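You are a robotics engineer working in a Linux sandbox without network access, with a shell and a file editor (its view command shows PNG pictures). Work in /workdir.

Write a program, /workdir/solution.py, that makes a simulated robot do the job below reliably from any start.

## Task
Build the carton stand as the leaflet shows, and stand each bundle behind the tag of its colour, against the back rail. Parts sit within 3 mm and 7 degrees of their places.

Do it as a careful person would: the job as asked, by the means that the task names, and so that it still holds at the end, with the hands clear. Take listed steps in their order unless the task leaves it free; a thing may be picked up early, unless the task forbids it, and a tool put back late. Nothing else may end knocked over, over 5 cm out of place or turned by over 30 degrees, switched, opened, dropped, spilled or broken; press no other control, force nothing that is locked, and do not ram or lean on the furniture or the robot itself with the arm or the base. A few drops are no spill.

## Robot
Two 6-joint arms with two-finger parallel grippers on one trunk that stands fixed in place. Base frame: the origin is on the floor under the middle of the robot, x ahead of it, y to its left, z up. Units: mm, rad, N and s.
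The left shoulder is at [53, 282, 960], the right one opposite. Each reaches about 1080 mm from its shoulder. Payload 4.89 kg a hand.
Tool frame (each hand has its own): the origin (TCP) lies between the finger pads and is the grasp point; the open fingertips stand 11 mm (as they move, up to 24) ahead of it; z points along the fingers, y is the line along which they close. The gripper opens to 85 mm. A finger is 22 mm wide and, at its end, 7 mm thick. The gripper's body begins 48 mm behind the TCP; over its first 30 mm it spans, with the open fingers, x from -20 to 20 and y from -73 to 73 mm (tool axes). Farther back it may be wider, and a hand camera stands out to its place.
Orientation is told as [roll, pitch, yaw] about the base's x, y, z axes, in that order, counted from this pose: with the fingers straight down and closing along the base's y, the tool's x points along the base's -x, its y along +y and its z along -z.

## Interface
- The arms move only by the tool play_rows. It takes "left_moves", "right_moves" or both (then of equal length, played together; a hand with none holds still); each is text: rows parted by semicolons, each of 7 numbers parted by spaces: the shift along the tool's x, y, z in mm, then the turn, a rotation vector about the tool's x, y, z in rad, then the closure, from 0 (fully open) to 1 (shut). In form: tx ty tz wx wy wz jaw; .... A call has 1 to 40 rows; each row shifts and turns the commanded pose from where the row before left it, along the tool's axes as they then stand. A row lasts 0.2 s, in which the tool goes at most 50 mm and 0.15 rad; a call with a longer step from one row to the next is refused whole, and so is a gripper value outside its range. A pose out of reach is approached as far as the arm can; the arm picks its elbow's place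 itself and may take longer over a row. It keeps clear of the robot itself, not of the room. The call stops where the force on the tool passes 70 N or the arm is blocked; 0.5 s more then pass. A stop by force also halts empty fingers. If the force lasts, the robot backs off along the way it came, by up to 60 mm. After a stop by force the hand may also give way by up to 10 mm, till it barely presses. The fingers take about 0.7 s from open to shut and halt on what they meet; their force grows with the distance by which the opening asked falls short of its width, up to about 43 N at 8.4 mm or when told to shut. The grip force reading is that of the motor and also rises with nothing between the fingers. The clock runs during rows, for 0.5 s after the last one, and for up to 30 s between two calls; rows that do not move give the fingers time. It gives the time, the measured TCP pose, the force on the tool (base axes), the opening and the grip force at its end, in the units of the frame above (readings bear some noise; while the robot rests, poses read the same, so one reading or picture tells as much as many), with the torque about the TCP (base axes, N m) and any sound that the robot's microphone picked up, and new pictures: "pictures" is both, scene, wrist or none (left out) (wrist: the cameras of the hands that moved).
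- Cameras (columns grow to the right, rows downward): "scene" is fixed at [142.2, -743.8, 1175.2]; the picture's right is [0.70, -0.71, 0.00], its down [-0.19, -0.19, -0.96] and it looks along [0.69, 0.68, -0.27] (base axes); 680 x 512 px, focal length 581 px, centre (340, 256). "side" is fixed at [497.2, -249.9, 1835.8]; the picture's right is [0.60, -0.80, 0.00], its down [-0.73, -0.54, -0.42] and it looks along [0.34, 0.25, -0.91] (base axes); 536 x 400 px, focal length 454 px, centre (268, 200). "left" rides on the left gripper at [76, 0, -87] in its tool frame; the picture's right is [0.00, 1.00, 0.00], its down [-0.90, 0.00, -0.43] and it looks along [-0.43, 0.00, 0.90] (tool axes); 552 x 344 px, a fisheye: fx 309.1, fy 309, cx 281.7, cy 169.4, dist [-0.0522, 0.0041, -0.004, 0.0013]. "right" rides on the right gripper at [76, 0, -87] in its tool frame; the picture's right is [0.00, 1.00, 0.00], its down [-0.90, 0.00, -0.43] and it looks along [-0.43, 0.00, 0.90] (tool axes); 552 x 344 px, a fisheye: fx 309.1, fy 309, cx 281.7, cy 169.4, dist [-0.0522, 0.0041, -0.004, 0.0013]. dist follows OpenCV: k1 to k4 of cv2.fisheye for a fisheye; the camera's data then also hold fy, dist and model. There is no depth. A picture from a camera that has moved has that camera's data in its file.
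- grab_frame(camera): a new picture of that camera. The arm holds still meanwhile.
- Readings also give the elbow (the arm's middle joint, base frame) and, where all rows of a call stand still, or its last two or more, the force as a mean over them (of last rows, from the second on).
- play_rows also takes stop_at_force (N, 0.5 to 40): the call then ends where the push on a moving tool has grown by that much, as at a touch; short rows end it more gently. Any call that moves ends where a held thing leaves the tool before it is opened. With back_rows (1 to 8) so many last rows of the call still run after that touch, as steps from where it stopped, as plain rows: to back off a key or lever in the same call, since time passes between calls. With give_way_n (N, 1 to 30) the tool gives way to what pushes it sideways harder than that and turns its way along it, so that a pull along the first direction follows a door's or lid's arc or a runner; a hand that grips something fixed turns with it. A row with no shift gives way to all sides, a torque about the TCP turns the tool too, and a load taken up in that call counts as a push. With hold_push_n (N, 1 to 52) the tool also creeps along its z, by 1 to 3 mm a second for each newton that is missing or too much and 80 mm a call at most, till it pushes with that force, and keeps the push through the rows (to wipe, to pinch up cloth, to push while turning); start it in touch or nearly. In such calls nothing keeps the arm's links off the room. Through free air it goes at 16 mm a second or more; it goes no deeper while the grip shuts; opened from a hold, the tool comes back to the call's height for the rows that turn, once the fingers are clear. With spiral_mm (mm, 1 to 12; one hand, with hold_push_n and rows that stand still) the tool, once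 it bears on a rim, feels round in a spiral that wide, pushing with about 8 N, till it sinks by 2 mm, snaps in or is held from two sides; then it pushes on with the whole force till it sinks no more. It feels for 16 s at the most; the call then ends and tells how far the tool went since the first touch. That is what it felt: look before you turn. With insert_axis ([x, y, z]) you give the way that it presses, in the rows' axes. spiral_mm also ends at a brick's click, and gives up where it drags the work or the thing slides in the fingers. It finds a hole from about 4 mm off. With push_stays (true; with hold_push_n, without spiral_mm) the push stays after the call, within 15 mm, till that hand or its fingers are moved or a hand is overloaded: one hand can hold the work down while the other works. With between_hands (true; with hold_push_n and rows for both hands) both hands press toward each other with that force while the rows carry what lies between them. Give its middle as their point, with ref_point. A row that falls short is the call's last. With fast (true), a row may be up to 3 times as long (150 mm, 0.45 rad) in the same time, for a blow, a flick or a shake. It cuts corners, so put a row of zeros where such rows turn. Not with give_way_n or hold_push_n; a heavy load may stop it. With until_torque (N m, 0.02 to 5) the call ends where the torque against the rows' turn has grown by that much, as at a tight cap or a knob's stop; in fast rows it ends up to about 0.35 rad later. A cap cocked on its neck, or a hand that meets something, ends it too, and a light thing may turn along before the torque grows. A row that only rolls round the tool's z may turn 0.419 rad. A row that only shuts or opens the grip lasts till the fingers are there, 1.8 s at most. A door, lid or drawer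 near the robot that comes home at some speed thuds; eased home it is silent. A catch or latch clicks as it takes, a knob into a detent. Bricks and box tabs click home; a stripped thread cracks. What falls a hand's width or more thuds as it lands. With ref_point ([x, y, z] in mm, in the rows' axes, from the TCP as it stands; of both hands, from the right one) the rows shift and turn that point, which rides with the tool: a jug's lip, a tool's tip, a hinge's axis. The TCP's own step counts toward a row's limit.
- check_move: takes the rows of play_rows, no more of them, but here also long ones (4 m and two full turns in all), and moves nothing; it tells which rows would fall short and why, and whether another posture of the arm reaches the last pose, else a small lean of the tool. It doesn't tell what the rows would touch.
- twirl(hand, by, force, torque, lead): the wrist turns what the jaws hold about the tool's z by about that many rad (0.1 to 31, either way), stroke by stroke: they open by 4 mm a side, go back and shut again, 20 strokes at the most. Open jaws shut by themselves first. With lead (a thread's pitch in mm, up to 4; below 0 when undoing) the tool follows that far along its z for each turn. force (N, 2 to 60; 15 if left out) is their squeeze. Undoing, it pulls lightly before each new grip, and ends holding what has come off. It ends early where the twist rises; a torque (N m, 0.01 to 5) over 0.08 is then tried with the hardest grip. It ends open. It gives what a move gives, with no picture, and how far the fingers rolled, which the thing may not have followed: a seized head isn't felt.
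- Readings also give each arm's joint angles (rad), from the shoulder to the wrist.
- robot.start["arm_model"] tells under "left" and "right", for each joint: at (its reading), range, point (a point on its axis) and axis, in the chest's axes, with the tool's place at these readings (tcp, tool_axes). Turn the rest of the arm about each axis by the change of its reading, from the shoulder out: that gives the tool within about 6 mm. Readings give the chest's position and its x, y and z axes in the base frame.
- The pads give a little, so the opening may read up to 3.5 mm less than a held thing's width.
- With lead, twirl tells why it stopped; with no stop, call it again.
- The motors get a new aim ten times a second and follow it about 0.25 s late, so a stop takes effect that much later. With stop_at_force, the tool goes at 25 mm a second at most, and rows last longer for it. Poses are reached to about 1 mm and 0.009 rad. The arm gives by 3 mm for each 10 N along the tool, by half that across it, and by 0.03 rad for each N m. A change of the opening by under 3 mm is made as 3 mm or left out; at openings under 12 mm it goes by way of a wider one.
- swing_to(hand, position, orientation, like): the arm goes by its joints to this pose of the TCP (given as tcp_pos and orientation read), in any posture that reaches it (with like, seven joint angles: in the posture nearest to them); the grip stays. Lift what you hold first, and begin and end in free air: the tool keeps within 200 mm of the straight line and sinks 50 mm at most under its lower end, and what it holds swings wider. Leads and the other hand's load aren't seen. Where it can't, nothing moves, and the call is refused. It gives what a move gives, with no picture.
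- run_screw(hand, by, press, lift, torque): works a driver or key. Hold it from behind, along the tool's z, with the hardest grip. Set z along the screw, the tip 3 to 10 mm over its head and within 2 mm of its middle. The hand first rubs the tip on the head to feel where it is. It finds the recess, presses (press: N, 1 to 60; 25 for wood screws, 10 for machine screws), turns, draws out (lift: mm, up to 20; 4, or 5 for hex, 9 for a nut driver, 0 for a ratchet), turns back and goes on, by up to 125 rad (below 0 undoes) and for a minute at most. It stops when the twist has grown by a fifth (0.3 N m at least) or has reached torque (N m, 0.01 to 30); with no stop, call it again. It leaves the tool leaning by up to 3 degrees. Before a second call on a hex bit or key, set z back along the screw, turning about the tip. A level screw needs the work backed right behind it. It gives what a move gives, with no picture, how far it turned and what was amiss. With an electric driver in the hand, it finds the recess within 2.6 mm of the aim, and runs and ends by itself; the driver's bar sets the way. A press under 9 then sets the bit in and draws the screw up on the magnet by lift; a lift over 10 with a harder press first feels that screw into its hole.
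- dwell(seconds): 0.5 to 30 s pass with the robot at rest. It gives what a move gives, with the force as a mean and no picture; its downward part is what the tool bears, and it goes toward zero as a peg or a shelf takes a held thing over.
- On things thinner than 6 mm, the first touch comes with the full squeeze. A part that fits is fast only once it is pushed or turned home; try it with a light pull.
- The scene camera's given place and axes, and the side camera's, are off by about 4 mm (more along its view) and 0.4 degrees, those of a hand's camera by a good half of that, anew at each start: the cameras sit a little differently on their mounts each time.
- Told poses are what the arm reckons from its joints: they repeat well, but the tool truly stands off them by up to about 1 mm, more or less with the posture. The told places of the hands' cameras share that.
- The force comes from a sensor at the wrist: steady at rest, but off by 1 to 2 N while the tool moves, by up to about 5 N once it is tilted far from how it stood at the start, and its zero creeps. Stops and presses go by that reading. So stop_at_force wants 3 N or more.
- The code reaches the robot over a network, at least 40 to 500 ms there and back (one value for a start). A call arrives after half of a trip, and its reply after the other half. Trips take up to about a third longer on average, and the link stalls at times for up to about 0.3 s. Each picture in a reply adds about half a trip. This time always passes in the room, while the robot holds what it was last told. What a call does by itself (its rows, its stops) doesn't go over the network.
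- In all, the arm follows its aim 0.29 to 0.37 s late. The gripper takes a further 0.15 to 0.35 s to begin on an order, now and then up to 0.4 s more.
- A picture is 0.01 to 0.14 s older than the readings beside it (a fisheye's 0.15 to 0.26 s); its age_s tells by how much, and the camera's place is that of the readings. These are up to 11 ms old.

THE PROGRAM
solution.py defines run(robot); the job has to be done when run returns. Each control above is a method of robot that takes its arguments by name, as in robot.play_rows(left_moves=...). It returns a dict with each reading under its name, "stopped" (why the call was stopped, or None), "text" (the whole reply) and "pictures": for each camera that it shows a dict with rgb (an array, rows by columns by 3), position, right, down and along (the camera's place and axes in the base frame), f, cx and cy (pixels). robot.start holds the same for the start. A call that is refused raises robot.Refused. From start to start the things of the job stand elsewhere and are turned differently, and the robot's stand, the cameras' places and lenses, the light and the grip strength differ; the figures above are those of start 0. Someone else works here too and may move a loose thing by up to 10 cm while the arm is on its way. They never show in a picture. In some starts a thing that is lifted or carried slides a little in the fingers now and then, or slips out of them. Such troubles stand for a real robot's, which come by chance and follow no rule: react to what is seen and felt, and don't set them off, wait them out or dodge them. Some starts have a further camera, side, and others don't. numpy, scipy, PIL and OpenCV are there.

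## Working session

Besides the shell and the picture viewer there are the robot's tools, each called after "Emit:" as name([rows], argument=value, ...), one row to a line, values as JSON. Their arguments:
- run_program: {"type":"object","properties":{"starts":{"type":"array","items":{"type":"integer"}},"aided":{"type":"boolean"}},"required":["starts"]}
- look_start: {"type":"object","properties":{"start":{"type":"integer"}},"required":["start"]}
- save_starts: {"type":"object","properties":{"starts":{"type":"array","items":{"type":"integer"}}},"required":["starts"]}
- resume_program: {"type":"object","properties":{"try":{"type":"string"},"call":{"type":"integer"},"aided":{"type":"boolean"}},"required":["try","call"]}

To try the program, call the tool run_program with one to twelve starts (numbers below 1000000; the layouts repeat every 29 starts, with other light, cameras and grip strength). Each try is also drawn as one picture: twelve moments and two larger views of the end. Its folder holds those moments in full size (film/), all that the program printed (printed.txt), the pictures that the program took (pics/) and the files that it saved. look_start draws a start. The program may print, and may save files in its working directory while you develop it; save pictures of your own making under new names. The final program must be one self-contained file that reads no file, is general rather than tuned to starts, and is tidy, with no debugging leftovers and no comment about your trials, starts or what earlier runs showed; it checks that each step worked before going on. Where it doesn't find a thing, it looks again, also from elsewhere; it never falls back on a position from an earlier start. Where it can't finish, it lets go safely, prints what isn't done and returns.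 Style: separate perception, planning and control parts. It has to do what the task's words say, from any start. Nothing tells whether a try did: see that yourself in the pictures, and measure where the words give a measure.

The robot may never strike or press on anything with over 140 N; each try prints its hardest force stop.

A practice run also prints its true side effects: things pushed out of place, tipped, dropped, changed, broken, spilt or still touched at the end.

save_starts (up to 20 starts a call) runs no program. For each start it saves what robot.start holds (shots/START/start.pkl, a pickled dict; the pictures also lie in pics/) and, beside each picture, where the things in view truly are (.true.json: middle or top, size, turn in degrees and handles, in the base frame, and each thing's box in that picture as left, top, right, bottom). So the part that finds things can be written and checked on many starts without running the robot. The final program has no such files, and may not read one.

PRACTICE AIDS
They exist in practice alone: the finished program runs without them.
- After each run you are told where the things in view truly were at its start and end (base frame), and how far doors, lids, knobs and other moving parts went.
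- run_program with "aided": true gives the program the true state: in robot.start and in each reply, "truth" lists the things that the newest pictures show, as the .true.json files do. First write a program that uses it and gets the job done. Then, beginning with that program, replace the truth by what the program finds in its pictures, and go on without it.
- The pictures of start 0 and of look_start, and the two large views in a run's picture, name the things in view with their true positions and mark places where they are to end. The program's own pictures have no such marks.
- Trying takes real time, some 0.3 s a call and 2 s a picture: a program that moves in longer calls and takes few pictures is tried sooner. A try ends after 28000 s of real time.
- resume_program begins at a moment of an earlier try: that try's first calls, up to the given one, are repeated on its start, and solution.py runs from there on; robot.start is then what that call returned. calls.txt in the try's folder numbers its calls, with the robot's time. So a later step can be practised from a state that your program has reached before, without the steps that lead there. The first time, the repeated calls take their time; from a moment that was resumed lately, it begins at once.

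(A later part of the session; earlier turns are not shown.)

```bash
cd /workdir; cat dev/x_tip.py; cat dev/mkresume.py; cat dev/falls.py
```

```text
XP=dict(d=5,k=1.45,c=0.7,s0=44,rate=0.55,late=[79])
def _tr(r,part): return [(q['centre'],q['yaw'],q.get('tilt')) for q in r.get('truth',[]) if part.shape.tint+'-' in q['name']]
def _xtip(self,plan):
    scene,driver,part=self.scene,self.driver,plan.part;arm=scene.arms[plan.hand];down=plan.touch[:3,2];P=XP
    self.travel(arm,plan.above);driver.set_gap(arm,0)
    L,T,H=2*part.shape.boxes.halves[0];W=2.3*L*H/185/136
    up=part.pose[:3,1]*np.sign(part.pose[2,1]);out=part.pose[:3,2]*np.sign(part.pose[:3,2]@plan.touch[:3,0])
    edge=pose(part.middle()+(H*out-T*up)/2,frame(np.cross(up,out),up));first=-np.arcsin(out[2]);level=edge@pose(rotation=turn(-first*Y))
    corner=np.array([-11,0,24.3]);lat=0;along=level[:3,1]
    def tool(t,g):
        rolled=level@pose(-P['rate']*max(0,t/DEG-P['s0'])*X,turn(t*Y));R=level[:3,:3]@turn(min(t,TIP_SLANT)*Y)@np.diag([1,-1,-1])
        return pose(apply(rolled,(-P['d'],0,T))-g*(Z+lat*along)-R@corner,R)
    def give(t):
        o,h=T*np.sin(t)-P['d']*np.cos(t),T*np.cos(t)+P['d']*np.sin(t)
        return P['c']+P['k']*max(0,W*(H/2*np.cos(t)-T/2*np.sin(t))/(o-np.tan(t-29*DEG)*h))/2.3
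    t0=tool(first,0)
    driver.move(arm,[(shifted(t0,-4*down),CAREFUL)]);F0=arm.force
    driver.move(arm,[(shifted(t0,10*down),1)],guard=4)
    corr=(arm.tool-t0)[:3,3]@down*down
    def go(ts,**o):
        ps=[shifted(tool(t,give(t)),corr) for t in ts];t=ts[-1]
        r=driver.play(arm,ps,pictures='wrist',**o);c=apply(inverse(level),apply(arm.tool,corner))
        print('%2.0f g %.1f lat %.2f'%(t/DEG,give(t),lat),'oh',c[[0,2]].round(1),'err',(level[:3,:3].T@(arm.tool-ps[-1])[:3,3]).round(1),'F',(level[:3,:3].T@(arm.force-F0)).round(1),*_tr(r,part))
    go(np.r_[first,np.linspace(first,24*DEG,4)],stop_at_force=25)
    for _ in range(4):
        f=(arm.force-F0)@along
        if abs(f)<0.8: break
        lat-=0.4*f/give(24*DEG);go([24*DEG]*2)
    go(np.array([31,38,44])*DEG,stop_at_force=25);go(np.array(P["late"])*DEG)
    driver.move(arm,[(shifted(arm.tool,-5*arm.tool[:3,2]),1),(shifted(arm.tool,-50*arm.tool[:3,2]),CAREFUL)]);print(_tr(driver.robot.grab_frame(camera=arm.hand),part))
    raise SystemExit
Job.tip_up=_xtip
"""mkresume.py RUN SNAP [skip]: appends a dev-only state restore to solution.py, for resume_program"""
from replay import *
import base64
r=Run(sys.argv[1]);d=r.snaps[int(sys.argv[2])]
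def plain(x):
    if isinstance(x,np.ndarray): return ('nd',x.tolist())
    if isinstance(x,dict): return {k:plain(v) for k,v in x.items()}
    if isinstance(x,(tuple,list)): return [plain(v) for v in x]
    return x.item() if isinstance(x,np.generic) else x
open('/workdir/solution.py','a').write('''

# ---------------- dev: resume ----------------
def _un(x):
    if isinstance(x,tuple): return np.array(x[1])
    if isinstance(x,dict): return {k:_un(v) for k,v in x.items()}
    return [_un(v) for v in x] if isinstance(x,list) else x
inf=np.inf
_D=_un(%r)
def _restore(self,r,robot):
    sc=self.scene;d=_D;self.calibrated=True
    for h,(t,g,f) in d['arms'].items(): sc.arms[h].camera_fix=f
    for p in sc.parts:
        p.pose,lv,p.seat,h=d['parts'][p.name];p.holder=Boxes(h[0],h[1],h[2].reshape(-1,3,3))
        if p is sc.base: sc.level=lv
        p.goal,p.picked_at,p.lost_at=d['more'][p.name]
    if 'spread' in d: sc.spread=d['spread']
    sc.taken_stock=True;sc.fence_in();self.look_both()
    if %r:
        sv=self.survey
        def first(): self.survey=sv
        self.survey=first
_wrap(Job,'__init__',after=_restore)
'''%(plain(dict(d,spread=r.scene(int(sys.argv[2])).spread)),len(sys.argv)>3))
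"""falls.py KIND SEED...: a part of this kind lies at random; plans (no routes) until it is in place"""
from dry import *
import os;FLATS=os.environ.get('FLATS')
def case(kind,seed):
    rng=np.random.default_rng(seed);n=int(rng.integers(29));sc=scene_of(n);B=sc.base.pose
    steps=dict(hoop=sc.hoops,rail=[sc.rail],tag=sc.tags,bundle=sc.bundles)
    for k,ps in steps.items():
        ps=list(ps)
        if k==kind:
            if k!='hoop': rng.shuffle(ps)
            i=int(rng.integers(len(ps)));p=ps[i];ps=ps[:i]
        for q in ps:
            pl=free_places(sc,q)[0];q.picked_at=q.pose;note(sc,q,B@pl)
        if k==kind: break
    p.picked_at=p.pose;p.goal=free_places(sc,p)[0];a,b=p.middle(),(B@p.goal)[:3,3]
    for _ in range(3000):
        xy=a+(b-a)*rng.random()+rng.normal(0,35,3)
        ups=dict(hoop=[Y,-Y],rail=[X,-X,Z,-Z],tag=[X,-X,X,-X,Y],bundle=[Y,-Y] if FLATS else [Z,Z,-Z,X])[kind];up=ups[rng.integers(len(ups))]
        R=turn((rng.uniform(-np.pi,np.pi) if kind in('hoop','tag') else rng.normal(0,.3))*Z)
        R0=frame(Y if abs(up[1])<.5 else X,up).T
        if kind in('rail','bundle'): R=R@B[:3,:3]
        w=pose(xy,R@R0)@pose(-p.shape.middle)
        on=abs(apply(inverse(B),xy)[:2]).max()<115
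        w=resting(p.shape,w,sc.level+22*on)
        if p.shape.boxes.at(w).distance_to(sc.solids(without=[p]))>-.01 and (np.clip(xy[:2],*sc.spread)==xy[:2]).all() and xy[0]>sc.spread[0,0] and not(kind=='rail' and -40<apply(inverse(B),xy)[0]<80): break
    if kind in('rail','bundle'): w=right_way_up(p.shape,w,[],None)
    note(sc,p,w);return n,sc,p
def solve(sc,p,verbose=False):
    out=[]
    for _ in range(9):
        if p.in_place(): return True,out
        pl=next_move(sc,[p])
        if verbose: print(desc(sc,pl))
        if pl is None: return False,out
        arm=sc.arms[pl.hand];out.append(type(pl).__name__+'~'*bool(type(pl) is Pick and pl.grip.skims))
        if type(pl) is Pick: arm.held,arm.grip=p,pl.grip;p.picked_at,p.seat,p.goal=p.pose,None,pl.place
        elif type(pl) is Tip: arm.held,arm.grip=p,pl.grip;p.pose=p.picked_at=pl.tilted
        elif type(pl) is Pass: sc.other(arm).held=None;arm.held,arm.grip=p,pl.grip;p.pose=pl.meeting
        else: arm.held=None;note(sc,p,sc.base.pose@pl.place)
    return False,out
if __name__=='__main__':
    kind=sys.argv[1];seeds=range(int(sys.argv[2]),int(sys.argv[3])) if len(sys.argv)>3 else [int(sys.argv[2])];tally={}
    for s in seeds:
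        n,sc,p=case(kind,s);w=inverse(sc.base.pose)@p.pose;t=time.time();ok,out=solve(sc,p,len(seeds)==1)
        key=' '.join(out) if ok else 'FAIL';tally[key]=tally.get(key,0)+1
        if not ok or time.time()-t>25: print(s,'L',n,p.name,'seated',len(sc.seated()),'uv',apply(w,p.shape.middle).round(),'up',w[2,:3].round(),'yaw %.0f'%(np.arctan2(*w[1::-1,2 if abs(w[2,2])<.5 else 0])/DEG),ok,out,'%.0fs'%(time.time()-t),flush=True)
    print(kind,tally)
```

```bash
cd /workdir; cat src/b_kit.py src/c_robot.py
```

```text
# ---- The kit -------------------------------------------------------------------------
# Each part's origin is the middle of its foot, the base's the middle of its top. As built,
# x points from the tags to the back rail, y to the left and z up.

BASE_HALF, BASE_THICKNESS = 125.0, 22.0
HOLE_ROWS, HOLE_COLUMNS, HOLE_RADIUS, HOLE_DEPTH = (-20.0, 70.0), (104.0, 52.0, 0.0, -52.0, -104.0), 3.4, 20.0
SLOT_ROW, SLOT_HALF, SLOT_DEPTH = -106.0, (3.5, 17.5), 20.0
PIN_ROW, PIN_OFFSET, PIN_RADIUS, PIN_HEIGHT = 112.0, 80.0, 4.0, 18.0
HOOP_HALF_SPAN, HOOP_BAR, HOOP_BEND, WIRE_RADIUS = 45.0, 83.0, 14.0, 2.8
RAIL_SIZE, RAIL_HOLE_RADIUS = (18.0, 240.0, 28.0), 4.5
TAG_SIZE, TAG_ROUNDING, LETTER_HEIGHT = (6.0, 34.0, 50.0), 3.0, 35.0
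BUNDLE_THICKNESS, BAND_AT, BAND_WIDTH = 34.0, 0.28, 22.0
BAYS = {"green": 78.0, "blue": 26.0, "orange": -26.0, "red": -78.0}
BUNDLE_SIZES = {"green": (125.0, 100.0), "blue": (145.0, 110.0), "orange": (165.0, 122.0), "red": (185.0, 136.0)}
ENTRY_DEPTH = {"hoop": HOLE_DEPTH, "rail": PIN_HEIGHT, "tag": SLOT_DEPTH, "bundle": 0.0}
HOLDER_FLOOR = 4.0  # over the board: where hoops and tags stand in their holders
HOLDER_PIECES = {"hoop": (-65, 65, -25, 25, -HOLDER_FLOOR, 20), "tag": (-24, 24, -32, 32, -HOLDER_FLOOR, 14)}
AT_PLACE, TOLERANCE = (8.0, 10 * DEG), (2.1, 5.5 * DEG)  # how near a part is that sits at its place, and in it
TALLEST = 160.0  # nothing of the kit stands higher over the board

FLAT, WIRE, TIP = range(3)


class Shape:
    """What a part looks like: boxes for its body, and points on the edges that a camera can see."""

    def __init__(self, kind, tint, boxes):
        self.kind, self.tint, self.boxes = kind, tint, boxes
        self.faces, self.wires, self._samples = [], [], []

    def _edge(self, point, along, outward, normal=(0, 0, 0), beside=(0, 0, 0), form=FLAT, tint=None, depth=np.inf):
        """An edge point of a face with this normal, which reaches depth back from it and may go on into a face beside."""
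        self._samples.append((point, along, outward, normal, beside, form, tint or self.tint, depth))

    def rectangle(self, centre, half_a, half_b, folds=(False, False), opening=False, tint=None, spacing=4.0):
        """A face of the part's tint, or an opening in one; its normal is half_a x half_b.

        folds tells, for the sides at +-half_a and +-half_b, whether the tint goes on round the corner.
        """
        centre, normal = np.array(centre, float), unit(np.cross(half_a, half_b))
        corners = centre + np.array([half_a + half_b, half_a - half_b, -half_a - half_b, half_b - half_a])
        if not opening:
            self.faces.append((corners, normal))
        for out, along, fold in ((half_a, half_b, folds[0]), (half_b, half_a, folds[1])):
            count = max(2, round(2 * np.linalg.norm(along) / spacing))
            for side, step in itertools.product((1, -1), (np.arange(count) + 0.5) * 2 / count - 1):
                outward = side * unit(out)
                self._edge(centre + side * out + step * along, unit(along), -outward if opening else outward,
                           normal, outward * fold, tint=tint, depth=2 * np.linalg.norm(out))

    def hole(self, centre, radius, normal=Z, tint=None):
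        angles = np.arange(10) * 2 * np.pi / 10
        spokes = np.outer(np.cos(angles), X) + np.outer(np.sin(angles), Y)
        for spoke in spokes:
            self._edge(centre + radius * spoke, np.cross(normal, spoke), -spoke, normal, tint=tint, depth=2 * radius)

    def block(self, centre, half, open_along_x=False, spacing=4.0):
        """A box in the part's tint; without its two ends along x it is a band."""
        for axis, side in itertools.product(range(int(open_along_x), 3), (1, -1)):
            a, b = (axis + 1) % 3, (axis + 2) % 3
            folds = tuple(not (open_along_x and k == 0) for k in (a, b))
            self.rectangle(centre + side * half[axis] * np.eye(3)[axis], side * half[a] * np.eye(3)[a],
                           half[b] * np.eye(3)[b], folds, spacing=spacing)

    def wire(self, path, spacing=4.0):
        """A round wire along the path, with round ends."""
        for a, b in zip(path, path[1:]):
            self.wires.append(np.array([a, b]))
            count = max(1, round(np.linalg.norm(b - a) / spacing))
            for side, step in itertools.product((1, -1), (np.arange(count) + 0.5) / count):
                self._edge(a + step * (b - a), side * unit(b - a), (0, 0, 0), form=WIRE)
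        for end, inner in ((path[0], path[1]), (path[-1], path[-2])):
            for _ in range(3):
                self._edge(end, (0, 0, 0), unit(end - inner), form=TIP)

    def round_off(self, is_corner):
        self._samples = [sample for sample in self._samples if not is_corner(sample[0])]

    def finished(self):
        columns = [np.array(column) for column in zip(*self._samples)]
        self.points, self.along, self.outward, self.normals, self.beside, self.forms, self.tints, self.depths = columns
        corners = self.boxes.corners().reshape(-1, 3)
        self.middle = (corners.min(0) + corners.max(0)) / 2
        return self


def standing_box(size):
    return Boxes(Z * size[2] / 2, np.array(size) / 2)


def base_shape():
    pins = [(PIN_ROW - PIN_RADIUS, PIN_ROW + PIN_RADIUS, y - PIN_RADIUS, y + PIN_RADIUS, 0, PIN_HEIGHT)
            for y in (PIN_OFFSET, -PIN_OFFSET)]
    plate = (-BASE_HALF, BASE_HALF, -BASE_HALF, BASE_HALF, -BASE_THICKNESS, 0)
    shape = Shape("base", "yellow", Boxes.spanning(plate, *pins))
    shape.rectangle((0, 0, 0), BASE_HALF * X, BASE_HALF * Y, spacing=12.0)
    for x, y in itertools.product(HOLE_ROWS, HOLE_COLUMNS):
        shape.hole(np.array([x, y, 0]), HOLE_RADIUS, tint="bright")
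    for y in BAYS.values():
        shape.rectangle((SLOT_ROW, y, 0), SLOT_HALF[0] * X, SLOT_HALF[1] * Y, opening=True, tint="bright", spacing=5.0)
    return shape.finished()


def hoop_shape():
    bar, r = HOOP_BAR, WIRE_RADIUS
    half = [np.array([HOOP_HALF_SPAN, 0, 3.0])]
    for angle in np.linspace(0, np.pi / 2, 5):
        half.append(np.array([HOOP_HALF_SPAN - HOOP_BEND * (1 - np.cos(angle)), 0, bar - HOOP_BEND * (1 - np.sin(angle))]))
    path = half + [point * [-1, 1, 1] for point in half[::-1]]
    outline = [path[0] - r * Z, path[1], path[5], path[6], path[10], path[11] - r * Z]
    shape = Shape("hoop", "dark", Boxes.joined(Boxes.bar(a, b, Y, 2 * r, 2 * r) for a, b in zip(outline, outline[1:])))
    shape.wire(path)
    return shape.finished()


def rail_shape():
    shape = Shape("rail", "grey", standing_box(RAIL_SIZE))
    shape.block(Z * RAIL_SIZE[2] / 2, np.array(RAIL_SIZE) / 2, spacing=6.0)
    for y, (z, normal) in itertools.product((PIN_OFFSET, -PIN_OFFSET), ((RAIL_SIZE[2], Z), (0, -Z))):
        shape.hole(np.array([0, y, z]), RAIL_HOLE_RADIUS, normal, tint="bright")
    return shape.finished()


def tag_shape(colour):
    shape, half = Shape("tag", colour, standing_box(TAG_SIZE)), np.array(TAG_SIZE) / 2
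    shape.block(Z * half[2], half, spacing=2.0)
    shape.round_off(lambda point: (abs(point - Z * half[2]) > half - TAG_ROUNDING)[1:].all())
    return shape.finished()


def bundle_shape(colour):
    length, height = BUNDLE_SIZES[colour]
    shape = Shape("bundle", colour, standing_box((length, BUNDLE_THICKNESS, height)))
    for side in (1, -1):
        shape.block(np.array([side * BAND_AT * length, 0, height / 2]),
                    np.array([BAND_WIDTH, BUNDLE_THICKNESS, height]) / 2, open_along_x=True)
    return shape.finished()


class Part:
    """One thing of the kit and where it was last seen."""

    def __init__(self, name, shape, places=()):
        self.name, self.shape, self.kind = name, shape, shape.kind
        self.places = places  # where the leaflet lets it go, in the base's frame
        self.pose = None
        self.seat = None  # its pose in the base's frame, while it sits in one of its places
        self.goal = None  # the place that it is being taken to
        self.picked_at = None  # its pose when it was last taken up
        self.lost_at = None  # the spot at which it went missing
        self.holder = Boxes()  # the piece of the holder that it stands or stood in

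    def boxes(self):
        return self.shape.boxes.at(self.pose)

    def middle(self):
        return apply(self.pose, self.shape.middle)

    def lose(self):
        self.lost_at, self.pose, self.seat = self.middle(), None, None

    def in_place(self):
        """Whether it stands in one of its places; what has sunk right down at its holes, pins or slot can only be in them."""
        twists = [twist_between(place, self.seat) for place in self.places if self.seat is not None and close(place, self.seat, *AT_PLACE)]
        return any((twist[2] if ENTRY_DEPTH[self.kind] else np.linalg.norm(twist[:3])) < TOLERANCE[0]
                   and np.linalg.norm(twist[3:]) < TOLERANCE[1] for twist in twists)


def either_way(position):
    return [pose(position), pose(position, turn(np.pi * Z))]


def kit_parts():
    """The base, and the parts of each further step of the leaflet."""
    hole_pairs = [place for y in HOLE_COLUMNS for place in either_way((np.mean(HOLE_ROWS), y, -HOLE_DEPTH))]
    hoops = [Part(f"hoop {n + 1}", hoop_shape(), hole_pairs) for n in range(len(HOLE_COLUMNS))]
    rail = Part("back rail", rail_shape(), either_way((PIN_ROW, 0, 0)))
    tags = [Part(f"{colour} tag", tag_shape(colour), either_way((SLOT_ROW, y, -SLOT_DEPTH))) for colour, y in BAYS.items()]
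    bundles = [Part(f"{colour} bundle", bundle_shape(colour),
                    either_way((PIN_ROW - (RAIL_SIZE[0] + BUNDLE_SIZES[colour][0]) / 2, y, 0)))
               for colour, y in BAYS.items()]
    return Part("base", base_shape()), hoops, rail, tags, bundles


# ---- The arm and the hand ------------------------------------------------------------

SHOULDERS = {"left": np.array([60.0, 420.0, 960.0]), "right": np.array([60.0, -420.0, 960.0])}
UPPER_ARM, FOREARM, WRIST_LINK, WRIST_TO_TCP = 425.0, 392.0, 100.0, 242.0
WRIST_INSET, FOREARM_INSET = 134.0, 7.0
FINGERS_DOWN = np.diag([-1.0, 1.0, -1.0])
FULL_GAP = 85.0
CAMERA_ON_TOOL = pose((76, 0, -87), np.column_stack([Y, unit(np.array([-0.902, 0, -0.431])),
                                                     unit(np.array([-0.431, 0, 0.902]))]))

Posture = namedtuple("Posture", "stretch bend roll joints")


def posture(hand, tool):
    """How the arm stands, elbow up, for a pose of its tool.

    stretch is the distance that the upper arm and the forearm span, bend the sine of the middle
    wrist joint, roll the last joint's angle, joints the points from the elbow to the gripper.
    """
    inward = -1.0 if hand == "left" else 1.0
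    pointing = tool[:3, 2]
    centre = tool[:3, 3] - WRIST_TO_TCP * pointing - SHOULDERS[hand]
    heading = np.arctan2(centre[1], centre[0]) - inward * np.arcsin(min(1.0, WRIST_INSET / np.hypot(*centre[:2])))
    ahead = np.array([np.cos(heading), np.sin(heading), 0])
    aside = np.array([-ahead[1], ahead[0], 0])
    link = np.array([-pointing[2] * aside[1], pointing[2] * aside[0], pointing[0] * aside[1] - pointing[1] * aside[0]])
    bend = np.linalg.norm(link)
    link = link / (bend + 1e-9)
    wrist = centre - WRIST_LINK * link
    stretch = np.hypot(wrist @ ahead, wrist[2])
    cosine = (stretch ** 2 + UPPER_ARM ** 2 - FOREARM ** 2) / (2 * stretch * UPPER_ARM)
    rise = np.arctan2(wrist[2], wrist @ ahead) + np.arccos(np.clip(cosine, -1, 1))
    elbow = UPPER_ARM * (np.cos(rise) * ahead + np.sin(rise) * Z) + inward * FOREARM_INSET * aside
    joints = [elbow, wrist - inward * (WRIST_INSET - FOREARM_INSET) * aside, wrist, centre, centre + 130 * pointing]
    roll = np.arctan2(link @ tool[:3, 1], -link @ tool[:3, 0])
    return Posture(stretch, bend, roll, np.array(joints) + SHOULDERS[hand])


def arm_boxes(hand, tool):
    joints = posture(hand, tool).joints
    bars = [Boxes.bar(a - 40 * unit(b - a), b + 40 * unit(b - a), unit(np.cross(b - a, Z + 0.01 * X)), 84, 84)
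            for a, b in zip(joints[:3], joints[1:4])]
    return Boxes.joined(bars + [Boxes.spanning((-38, 38, -38, 38, -300, -160)).at(tool)])


def fingertip(gap):
    """How far the fingertips stand ahead of the TCP at this opening."""
    return 24.3 - 57.5 * (1 - np.sqrt(1 - ((gap / 2 - 5.5) / 57.5) ** 2))


@lru_cache(maxsize=None)
def gripper_boxes(gap):
    """The gripper in its tool frame, for an opening in whole mm; the last two boxes are the camera's."""
    tip, inner = fingertip(gap), gap / 2
    elbow_y, elbow_z = np.interp(gap, (0, 43, 85), (57, 62, 63)), np.interp(gap, (0, 43, 85), (-65, -77, -90))
    parts = []
    for s in (1, -1):
        parts += [Boxes.spanning((-11, 11, s * inner, s * (inner + 7.5), tip - 38, tip),
                                 (-10, 10, s * (inner + 7.5), s * (inner + 13.5), tip - 41, tip - 5.5),
                                 (-15, 15, s * (inner + 1), s * (inner + 31), tip - 54, tip - 42)),
                  Boxes.bar((0, s * (inner + 26), tip - 47), (0, s * elbow_y, elbow_z), X, 27, 12),
                  Boxes.bar((0, s * (inner + 8), tip - 52), (0, s * 13, -77), X, 39, 13),
                  Boxes.bar((0, s * (elbow_y + 6), elbow_z), (0, s * 30, -84), X, 27, 16)]
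    parts += [Boxes.spanning((-19, 19, -26, 26, -103, -49), (-19, 19, -42, 42, -103, -70),
                             (-36, 36, -36, 36, -160, -103), (-55, -31, -19, 19, -121, -84)),
              Boxes.bar((38, 0, -123), (70, 0, -109), Y, 16, 9),
              Boxes([0, 0, -12], [20, 13, 13]).at(CAMERA_ON_TOOL)]
    return Boxes.joined(parts)


def body_boxes(hand, tool, gap, with_camera=True):
    gripper = gripper_boxes(round(gap))
    gripper = gripper if with_camera else gripper.only(slice(0, -2))
    return Boxes.joined([gripper.at(tool), arm_boxes(hand, tool)])


# in_hand is the part's pose in the tool frame. site lies in the part, between the pads, its y along the closing
# line. A grip that skims is for a thin part that lies flat: the fingertips go down to what it lies on.
Grip = namedtuple("Grip", "in_hand width site skims cost")


class Arm:
    """Where an arm stands, what it holds and how its camera truly sits on it."""

    def __init__(self, hand):
        self.hand, self.tool, self.gap, self.force = hand, None, FULL_GAP, np.zeros(3)
        self.held, self.grip = None, None
        self.lens, self.camera_fix = None, np.eye(4)

    def boxes(self, with_camera=True):
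        return body_boxes(self.hand, self.tool, self.gap, with_camera)

    def load(self):
        return self.held.shape.boxes.at(self.grip.in_hand) if self.held else Boxes()


# ---- The scene -----------------------------------------------------------------------

SHUNNED = 5.0  # the cost of going again where something went wrong
NOWHERE = np.outer((1, -1), (np.inf, np.inf))  # the least and the greatest x and y of nothing
CLUTTER = 55.0  # the height of the small things that lie beside the kit


class Scene:
    """All that is known of the bench: the parts, the arms and the room that is left alone."""

    def __init__(self):
        self.arms = {hand: Arm(hand) for hand in HANDS}
        self.base, self.hoops, self.rail, self.tags, self.bundles = kit_parts()
        self.parts = [self.base, *self.hoops, self.rail, *self.tags, *self.bundles]
        self.level = None  # the height of the board on which the kit stands
        self.spread = NOWHERE  # the least and the greatest x and y of the kit as laid out
        self.taken_stock = False  # whether all parts have been found once
        self.fence = Boxes()
        self.shunned = []  # (hand, pose of its tool) wherever something went wrong

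    def other(self, arm):
        return next(other for other in self.arms.values() if other is not arm)

    def holder_of(self, part):
        return next((arm for arm in self.arms.values() if arm.held is part), None)

    def located(self):
        return [part for part in self.parts if part.pose is not None]

    def seated(self):
        return [part for part in self.parts if part.seat is not None]

    def missing(self):
        return [part for part in self.parts if part.pose is None]

    def solids(self, without=()):
        return Boxes.joined([part.boxes() for part in self.located() if part not in without]
                            + [part.holder for part in self.parts])

    def set_base(self, where):
        self.base.pose = where
        for part in self.seated():
            part.pose = where @ part.seat

    def shun(self, hand, tool):
        self.shunned.append((hand, tool))

    def aversion(self, hand, tool):
        """A cost for a pose of the tool, by how often something went wrong close to it."""
        return SHUNNED * sum(own == hand and close(tool, bad, 12, 8 * DEG) for own, bad in self.shunned)

    def on_bench(self, points):
        """Which points lie over the stretch of the bench that the kit takes up, beside it or before it."""
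        (_, right), (back, left) = self.spread + np.outer((-1, 1), (20, 200)) if self.taken_stock else -NOWHERE
        return (points[..., 0] < back) & (points[..., 1] > right) & (points[..., 1] < left)

    def fence_in(self, unsure=False):
        """Leaves the room over the kit free; if unsure where the parts are, only the room over the tallest.

        Behind the kit the fence leans back, as the leaflet does. It gives way to a part that has fallen off the board.
        """
        unmoved = [boxes for part in self.located() for boxes in (part.holder, part.boxes())[:1 + (part.picked_at is None)]]
        corners = Boxes.joined(unmoved).corners().reshape(-1, 3)[:, :2]
        self.spread = np.array([np.minimum(corners.min(0), self.spread[0]), np.maximum(corners.max(0), self.spread[1])])
        (front, right), (back, left), level = *self.spread, self.level
        corners = self.solids().corners().reshape(-1, 3)
        spans = [(front - 20, back + 10, right - 10, left + 5, 0, level),
                 (0, 2000, -2000, 2000, 0, level + TALLEST if unsure else min(level, corners[:, 2].min() + 0.5))]
        for side, edge in ((1, left), (-1, right)):
            x, y = np.vstack([corners[side * (corners[:, 1] - edge) > 20, :2] * (1, side), (0, side * edge)]).max(0)
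            spans += [(0, 2000, side * (y + 90), side * 2000, 0, level + TALLEST),
                      (x + 50, 2000, edge + side * 90, side * 2000, 0, level + CLUTTER)]
        leaflet = Boxes.spanning((0, 300, -2000, 2000, 0, 320)).at(pose((back + 25, 0, level), turn(25 * DEG * Y)))
        self.fence = Boxes.joined([Boxes.spanning(*spans), leaflet])
```

```bash
cd /workdir; grep -n "^def \|^class \|^[A-Z_, ]* = \|^Item\|^Fit" src/d_perception.py; sed -n '/^def track/,/^def /p;/^def fit_by_stand/,/^def /p;/^def guesses_in_hand/,/^def guesses_in_place/p;/^def note/,/^def /p' src/d_perception.py
```

```text
6:TINTS = {"yellow": ((0.6, 0.4, -1.0), 7.0), "bright": ((0.5, 0.5, 0.0), 12.0), "dark": ((-1.3, 0.0, 0.3), 12.0),
9:HUES = {"yellow": (43, 10), "red": (2, 11), "orange": (25, 7), "green": (130, 35), "blue": (220, 25)}
12:STILL = np.array([0.8, 0.8, 0.5, 0.003, 0.003, 0.012])
13:RESTING = np.array([5, 5, 1.0, 0.006, 0.006, 0.1])
14:AT_ANY_HEIGHT = np.array([30, 30, 30, 0.005, 0.005, 0.2])
15:FREE = np.array([4, 4, 4, 0.08, 0.08, 0.08])
16:SEATED = np.array([1.0, 1.0, 0.6, 0.012, 0.012, 0.012])
17:RIDING = SEATED / 2
18:PINCHED = np.array([1.2, 0.6, 1.2, 0.008, 0.015, 0.005])
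19:SLIDING = np.array([5, 0.6, 5, 0.02, 0.12, 0.01])
20:ROLLING = np.array([0, 0, 0, 0.04, 0, 0])  # what a hoop has more in its holes
21:ARM_ERROR = np.array([0.6, 0.6, 0.6, 0.001, 0.001, 0.001])
22:MOUNT_ERROR = np.array([3, 3, 4, 0.006, 0.006, 0.006])
23:GLOOM = 45.0  # where the picture is darker, a missing edge tells nothing
24:BLOOM = 0.5  # pixels by which a whole outline may look too wide or too narrow
26:NEAR, MIDDLING, FAR = (2, 1.5, 1), (5, 3, 2, 1.5, 1), (10, 6, 4, 2.5, 1.5, 1)
29:class Lens:
48:class View:
92:def sample(image, pixels):
102:def outline(lens, camera, shape, where, blockers):
142:def find_edges(view, camera, shape, where, blockers, reach):
182:def lever(edges, pivot):
187:def support_of(rows, hits):
198:class Item:
210:Fit = namedtuple("Fit", "pose support count")
213:def fit(views, items, others, reaches, mounts=None):
261:def likeliest(views, trials, others):
274:def convincing(result):
278:def beyond_doubt(result):
282:def refuted(result, least_count=30):
286:def clearest(views, shape, where, blockers):
296:def top_pattern(shape, heading, cell):
321:def search_upright(views, shape, level, area, count, others):
356:def tinted_cells(views, tint, cells, others):
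379:def on_its_sides(where):
386:def search_fallen(views, shape, spot, level, others, cell=3.0):
437:def resting(shape, where, level):
445:def holder_at(scene, part, where):
457:def note(scene, part, where):
469:def right_way_up(shape, where, views, blockers):
483:def fit_part(scene, part, views, guesses):
490:def track(scene, part, views):
505:def stand_items(scene, where, leeway, without=None):
511:def round_stand(scene, without=None):
515:def track_stand(scene, views):
525:def fit_by_stand(scene, part, views, guesses):
540:def guesses_in_hand(scene, arm, views):
552:def guesses_in_place(scene, part, place):
560:def locate_base(scene, views, levels, area):
577:def calibrate(scene, views):
590:def locate(scene, parts, views):
622:def take_stock(scene, views):
635:def review(scene, views):
def note(scene, part, where):
    """Notes where a part is; one that all but lies flat on the board, the base or its holder's floor is taken to."""
    on_base, holder = inverse(scene.base.pose) @ where, holder_at(scene, part, where)
    part.pose, part.lost_at = where, None
    part.seat = on_base if any(close(on_base, place, *AT_PLACE) for place in part.places) else None
    part.holder = holder or part.holder
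    for height in () if part.seat is not None else (HOLDER_FLOOR,) if holder else (0, BASE_THICKNESS):
        flat = resting(part.shape, where, scene.level + height)
        if close(where, flat, 2.0, 1.5 * DEG):
            part.pose = flat


def right_way_up(shape, where, views, blockers):
def track(scene, part, views):
    """Brings a part's pose up to date, or takes it as lost where the views show that it is no longer there.

    What is sunk in the stand can hardly move and is often all but hidden, so it takes more to think otherwise of it.
    """
    sunk = part.seat is not None and ENTRY_DEPTH[part.kind] > 0
    loose = [(Item(part.shape, part.pose, leeway), reaches) for leeway, reaches in ((STILL, NEAR), (RESTING, FAR), (FREE, FAR))]
    result = fit_part(scene, part, views, guesses_in_place(scene, part, part.seat) if sunk else loose)
    moved = not close(result.pose, part.pose, 2.5, 3 * DEG)
    if beyond_doubt(result) and moved if sunk else convincing(result):
        note(scene, part, result.pose)
    elif refuted(result, 130) and not scene.missing() if sunk else refuted(result) or moved and result.count >= 30:
        part.lose()


def stand_items(scene, where, leeway, without=None):
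def track_stand(scene, views):
    """Brings the base's pose up to date; False where the views show that it is no longer there."""
    base = scene.base
    trials = [(stand_items(scene, base.pose, leeway), reaches) for leeway, reaches in ((STILL, NEAR), (RESTING, FAR))]
    result = likeliest(clearest(views, base.shape, base.pose, Boxes()), trials, round_stand(scene))[0]
    if convincing(result):
        scene.set_base(resting(base.shape, result.pose, scene.level))
    return not refuted(result)


def fit_by_stand(scene, part, views, guesses):
def fit_by_stand(scene, part, views, guesses):
    """Fits a part together with the stand, so that the cameras' own errors cancel; gives its pose or None.

    guesses are (item, reaches) for the part, the likeliest first.
    """
    base = scene.base
    trials = ((stand_items(scene, base.pose, STILL if reaches is NEAR else RESTING, part) + [item], reaches)
              for item, reaches in guesses)
    stand, *_, result = likeliest(views, trials, round_stand(scene, part))
    if refuted(stand) or not convincing(result):
        return None
    scene.set_base(resting(base.shape, stand.pose, scene.level))
    return base.pose @ inverse(stand.pose) @ result.pose


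def guesses_in_hand(scene, arm, views):
def guesses_in_hand(scene, arm, views):
    """How the held part may lie: as it was gripped, or as it best fits of the ways to slide and swing between the pads."""
    part, pivot = arm.held, arm.held.pose @ arm.grip.site
    yield Item(part.shape, part.pose, PINCHED, pivot), NEAR
    plumb = pose(pivot[:3, 3], frame(Z + 0.1 * pivot[:3, 2], pivot[:3, 1]))
    slips = itertools.product((0, 10, -10), (0, -10, -20, 8), (0, 0.22, -0.22, 0.45, -0.45, 0.75, -0.75, 1.1, -1.1))
    poses = [plumb @ pose((aside, up, 0), turn(swing * Z)) @ inverse(plumb) @ part.pose
             for aside, up, swing in sorted(slips, key=lambda slip: np.linalg.norm(np.multiply(slip, (1.5, 1, 40))))]
    trials = [([Item(part.shape, where, SLIDING, pivot)], FAR) for where in poses]
    yield Item(part.shape, likeliest(views, trials, scene.solids(without=[part]))[0].pose, SLIDING, pivot), MIDDLING


def guesses_in_place(scene, part, place):
```

```bash
cd /workdir; sed -n '/^def fit_part/,/^def track/p;/^class Item/,/^def likeliest/p' src/d_perception.py; cat dev/sub.py; cat dev/run.sh
```

```text
class Item:
    """A shape to be fitted: a first guess at its pose, and its leeway along and about the axes of a pivot."""

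    def __init__(self, shape, guess, leeway, pivot=None, rides=False):
        self.shape, self.guess, self.leeway = shape, guess, leeway
        self.pivot = pose(apply(guess, shape.middle)) if pivot is None else pivot
        self.rides = rides  # whether it also moves with the first item of the fit

    def motion(self, twist):
        return self.pivot @ nudged(np.eye(4), twist) @ inverse(self.pivot)


Fit = namedtuple("Fit", "pose support count")


def fit(views, items, others, reaches, mounts=None):
    """Fits the items' poses to the edges in the views, all together; gives a Fit for each.

    others are the boxes that may hide them. Each view's own pose gives by the arm's error. With
    mounts, a dict, the cameras' true places on the hands are fitted too and entered there. count
    is the number of visible edge points; the first item's include those of all that ride on it.
    """
    hands = sorted({view.hand for view in views}) if mounts is not None else []
    leeway = np.concatenate([item.leeway for item in items] + [ARM_ERROR] * len(views) + [MOUNT_ERROR] * len(hands))
    state = np.zeros((len(leeway) // 6, 6))
    rounds, repeats = [*reaches, None], 3
    while rounds:
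        reach = rounds.pop(0)
        motions = [item.motion(twist) for item, twist in zip(items, state)]
        motions = [motions[0] @ motion if item.rides else motion for item, motion in zip(items, motions)]
        poses = [motion @ item.guess for item, motion in zip(items, motions)]
        bodies = [item.shape.boxes.at(where) for item, where in zip(items, poses)]
        normal, pull = np.diag(leeway ** -2.0), -state.ravel() / leeway ** 2
        levers, hits = [[] for _ in items], [[] for _ in items]
        for (v, view), (i, item) in itertools.product(enumerate(views, len(items)), enumerate(items)):
            m = len(items) + len(views) + hands.index(view.hand) if hands else None
            camera = (view.pose @ nudged(np.eye(4), state[m]) if hands else view.pose) @ nudged(np.eye(4), state[v])
            blockers = Boxes.joined([others, view.blind, *bodies[:i], *bodies[i + 1:]])
            edges = find_edges(view, camera, item.shape, poses[i], blockers, reach or 1)
            rows = np.zeros((len(edges.miss), *state.shape))
            rows[:, [v, m] if hands else [v]] = -lever(edges, camera)[:, None]
            for k in (i, 0) if item.rides else (i,):
                rows[:, k] = lever(edges, motions[k] @ items[k].pivot)
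                levers[k].append(rows[:, k])
                hits[k].append(edges.found & (abs(edges.miss) < np.maximum(0.8 * edges.scale, 1.2)))
            rows = rows.reshape(len(rows), state.size)
            width = np.maximum(0.4 * (reach or 1) * edges.scale, 0.8)
            weight = edges.found / (1 + (edges.miss / width) ** 2) ** 2
            weighted = rows.T * weight
            weighted -= np.outer(weighted.sum(1), weight) / (weight.sum() + BLOOM ** -2)
            normal += weighted @ rows
            pull += weighted @ edges.miss
        if reach:
            step = np.linalg.solve(normal, pull).reshape(-1, 6)
            state += step
            if repeats and reach > 2 and abs(step[:len(items), :3]).max() > reach / 3:
                rounds, repeats = [reach, *rounds], repeats - 1
    if hands:
        mounts.update({hand: nudged(np.eye(4), twist) for hand, twist in zip(hands, state[-len(hands):])})
    return [Fit(where, support_of(np.vstack(levers[i]), np.concatenate(hits[i])), sum(map(len, hits[i])))
            for i, where in enumerate(poses)]


def likeliest(views, trials, others):
def fit_part(scene, part, views, guesses):
    """Fits one part by itself; guesses are (item, reaches), the likeliest first."""
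    where = guesses[0][0].guess
    others = Boxes.joined([scene.solids(without=[part]), holder_at(scene, part, where) or Boxes()])
    return likeliest(clearest(views, part.shape, where, others), [([item], reaches) for item, reaches in guesses], others)[0]


def track(scene, part, views):
def sub(path, a, b, n=1):
    path='/workdir/'+path
    s=open(path).read(); assert s.count(a)>=1,(path,a); assert n==0 or s.count(a)==n,(path,a,s.count(a)); open(path,'w').write(s.replace(a,b))
def span(path, a, b, new):
    """replaces from the start of a up to the start of b"""
    path='/workdir/'+path
    s=open(path).read(); assert s.count(a)==1,(a,s.count(a)); i=s.index(a); j=s.index(b,i+1) if b else len(s); open(path,'w').write(s[:i]+new+s[j:])
A,B,C,D,E,F,G=['src/'+n+'.py' for n in 'a_geometry b_kit c_robot d_perception e_planning f_control g_job'.split()]
#!/bin/bash
# run.sh script.py args: runs with dev on the path
cd /workdir/dev; OMP_NUM_THREADS=1 PYTHONPATH=/workdir/dev:$PYTHONPATH python "$@"
```

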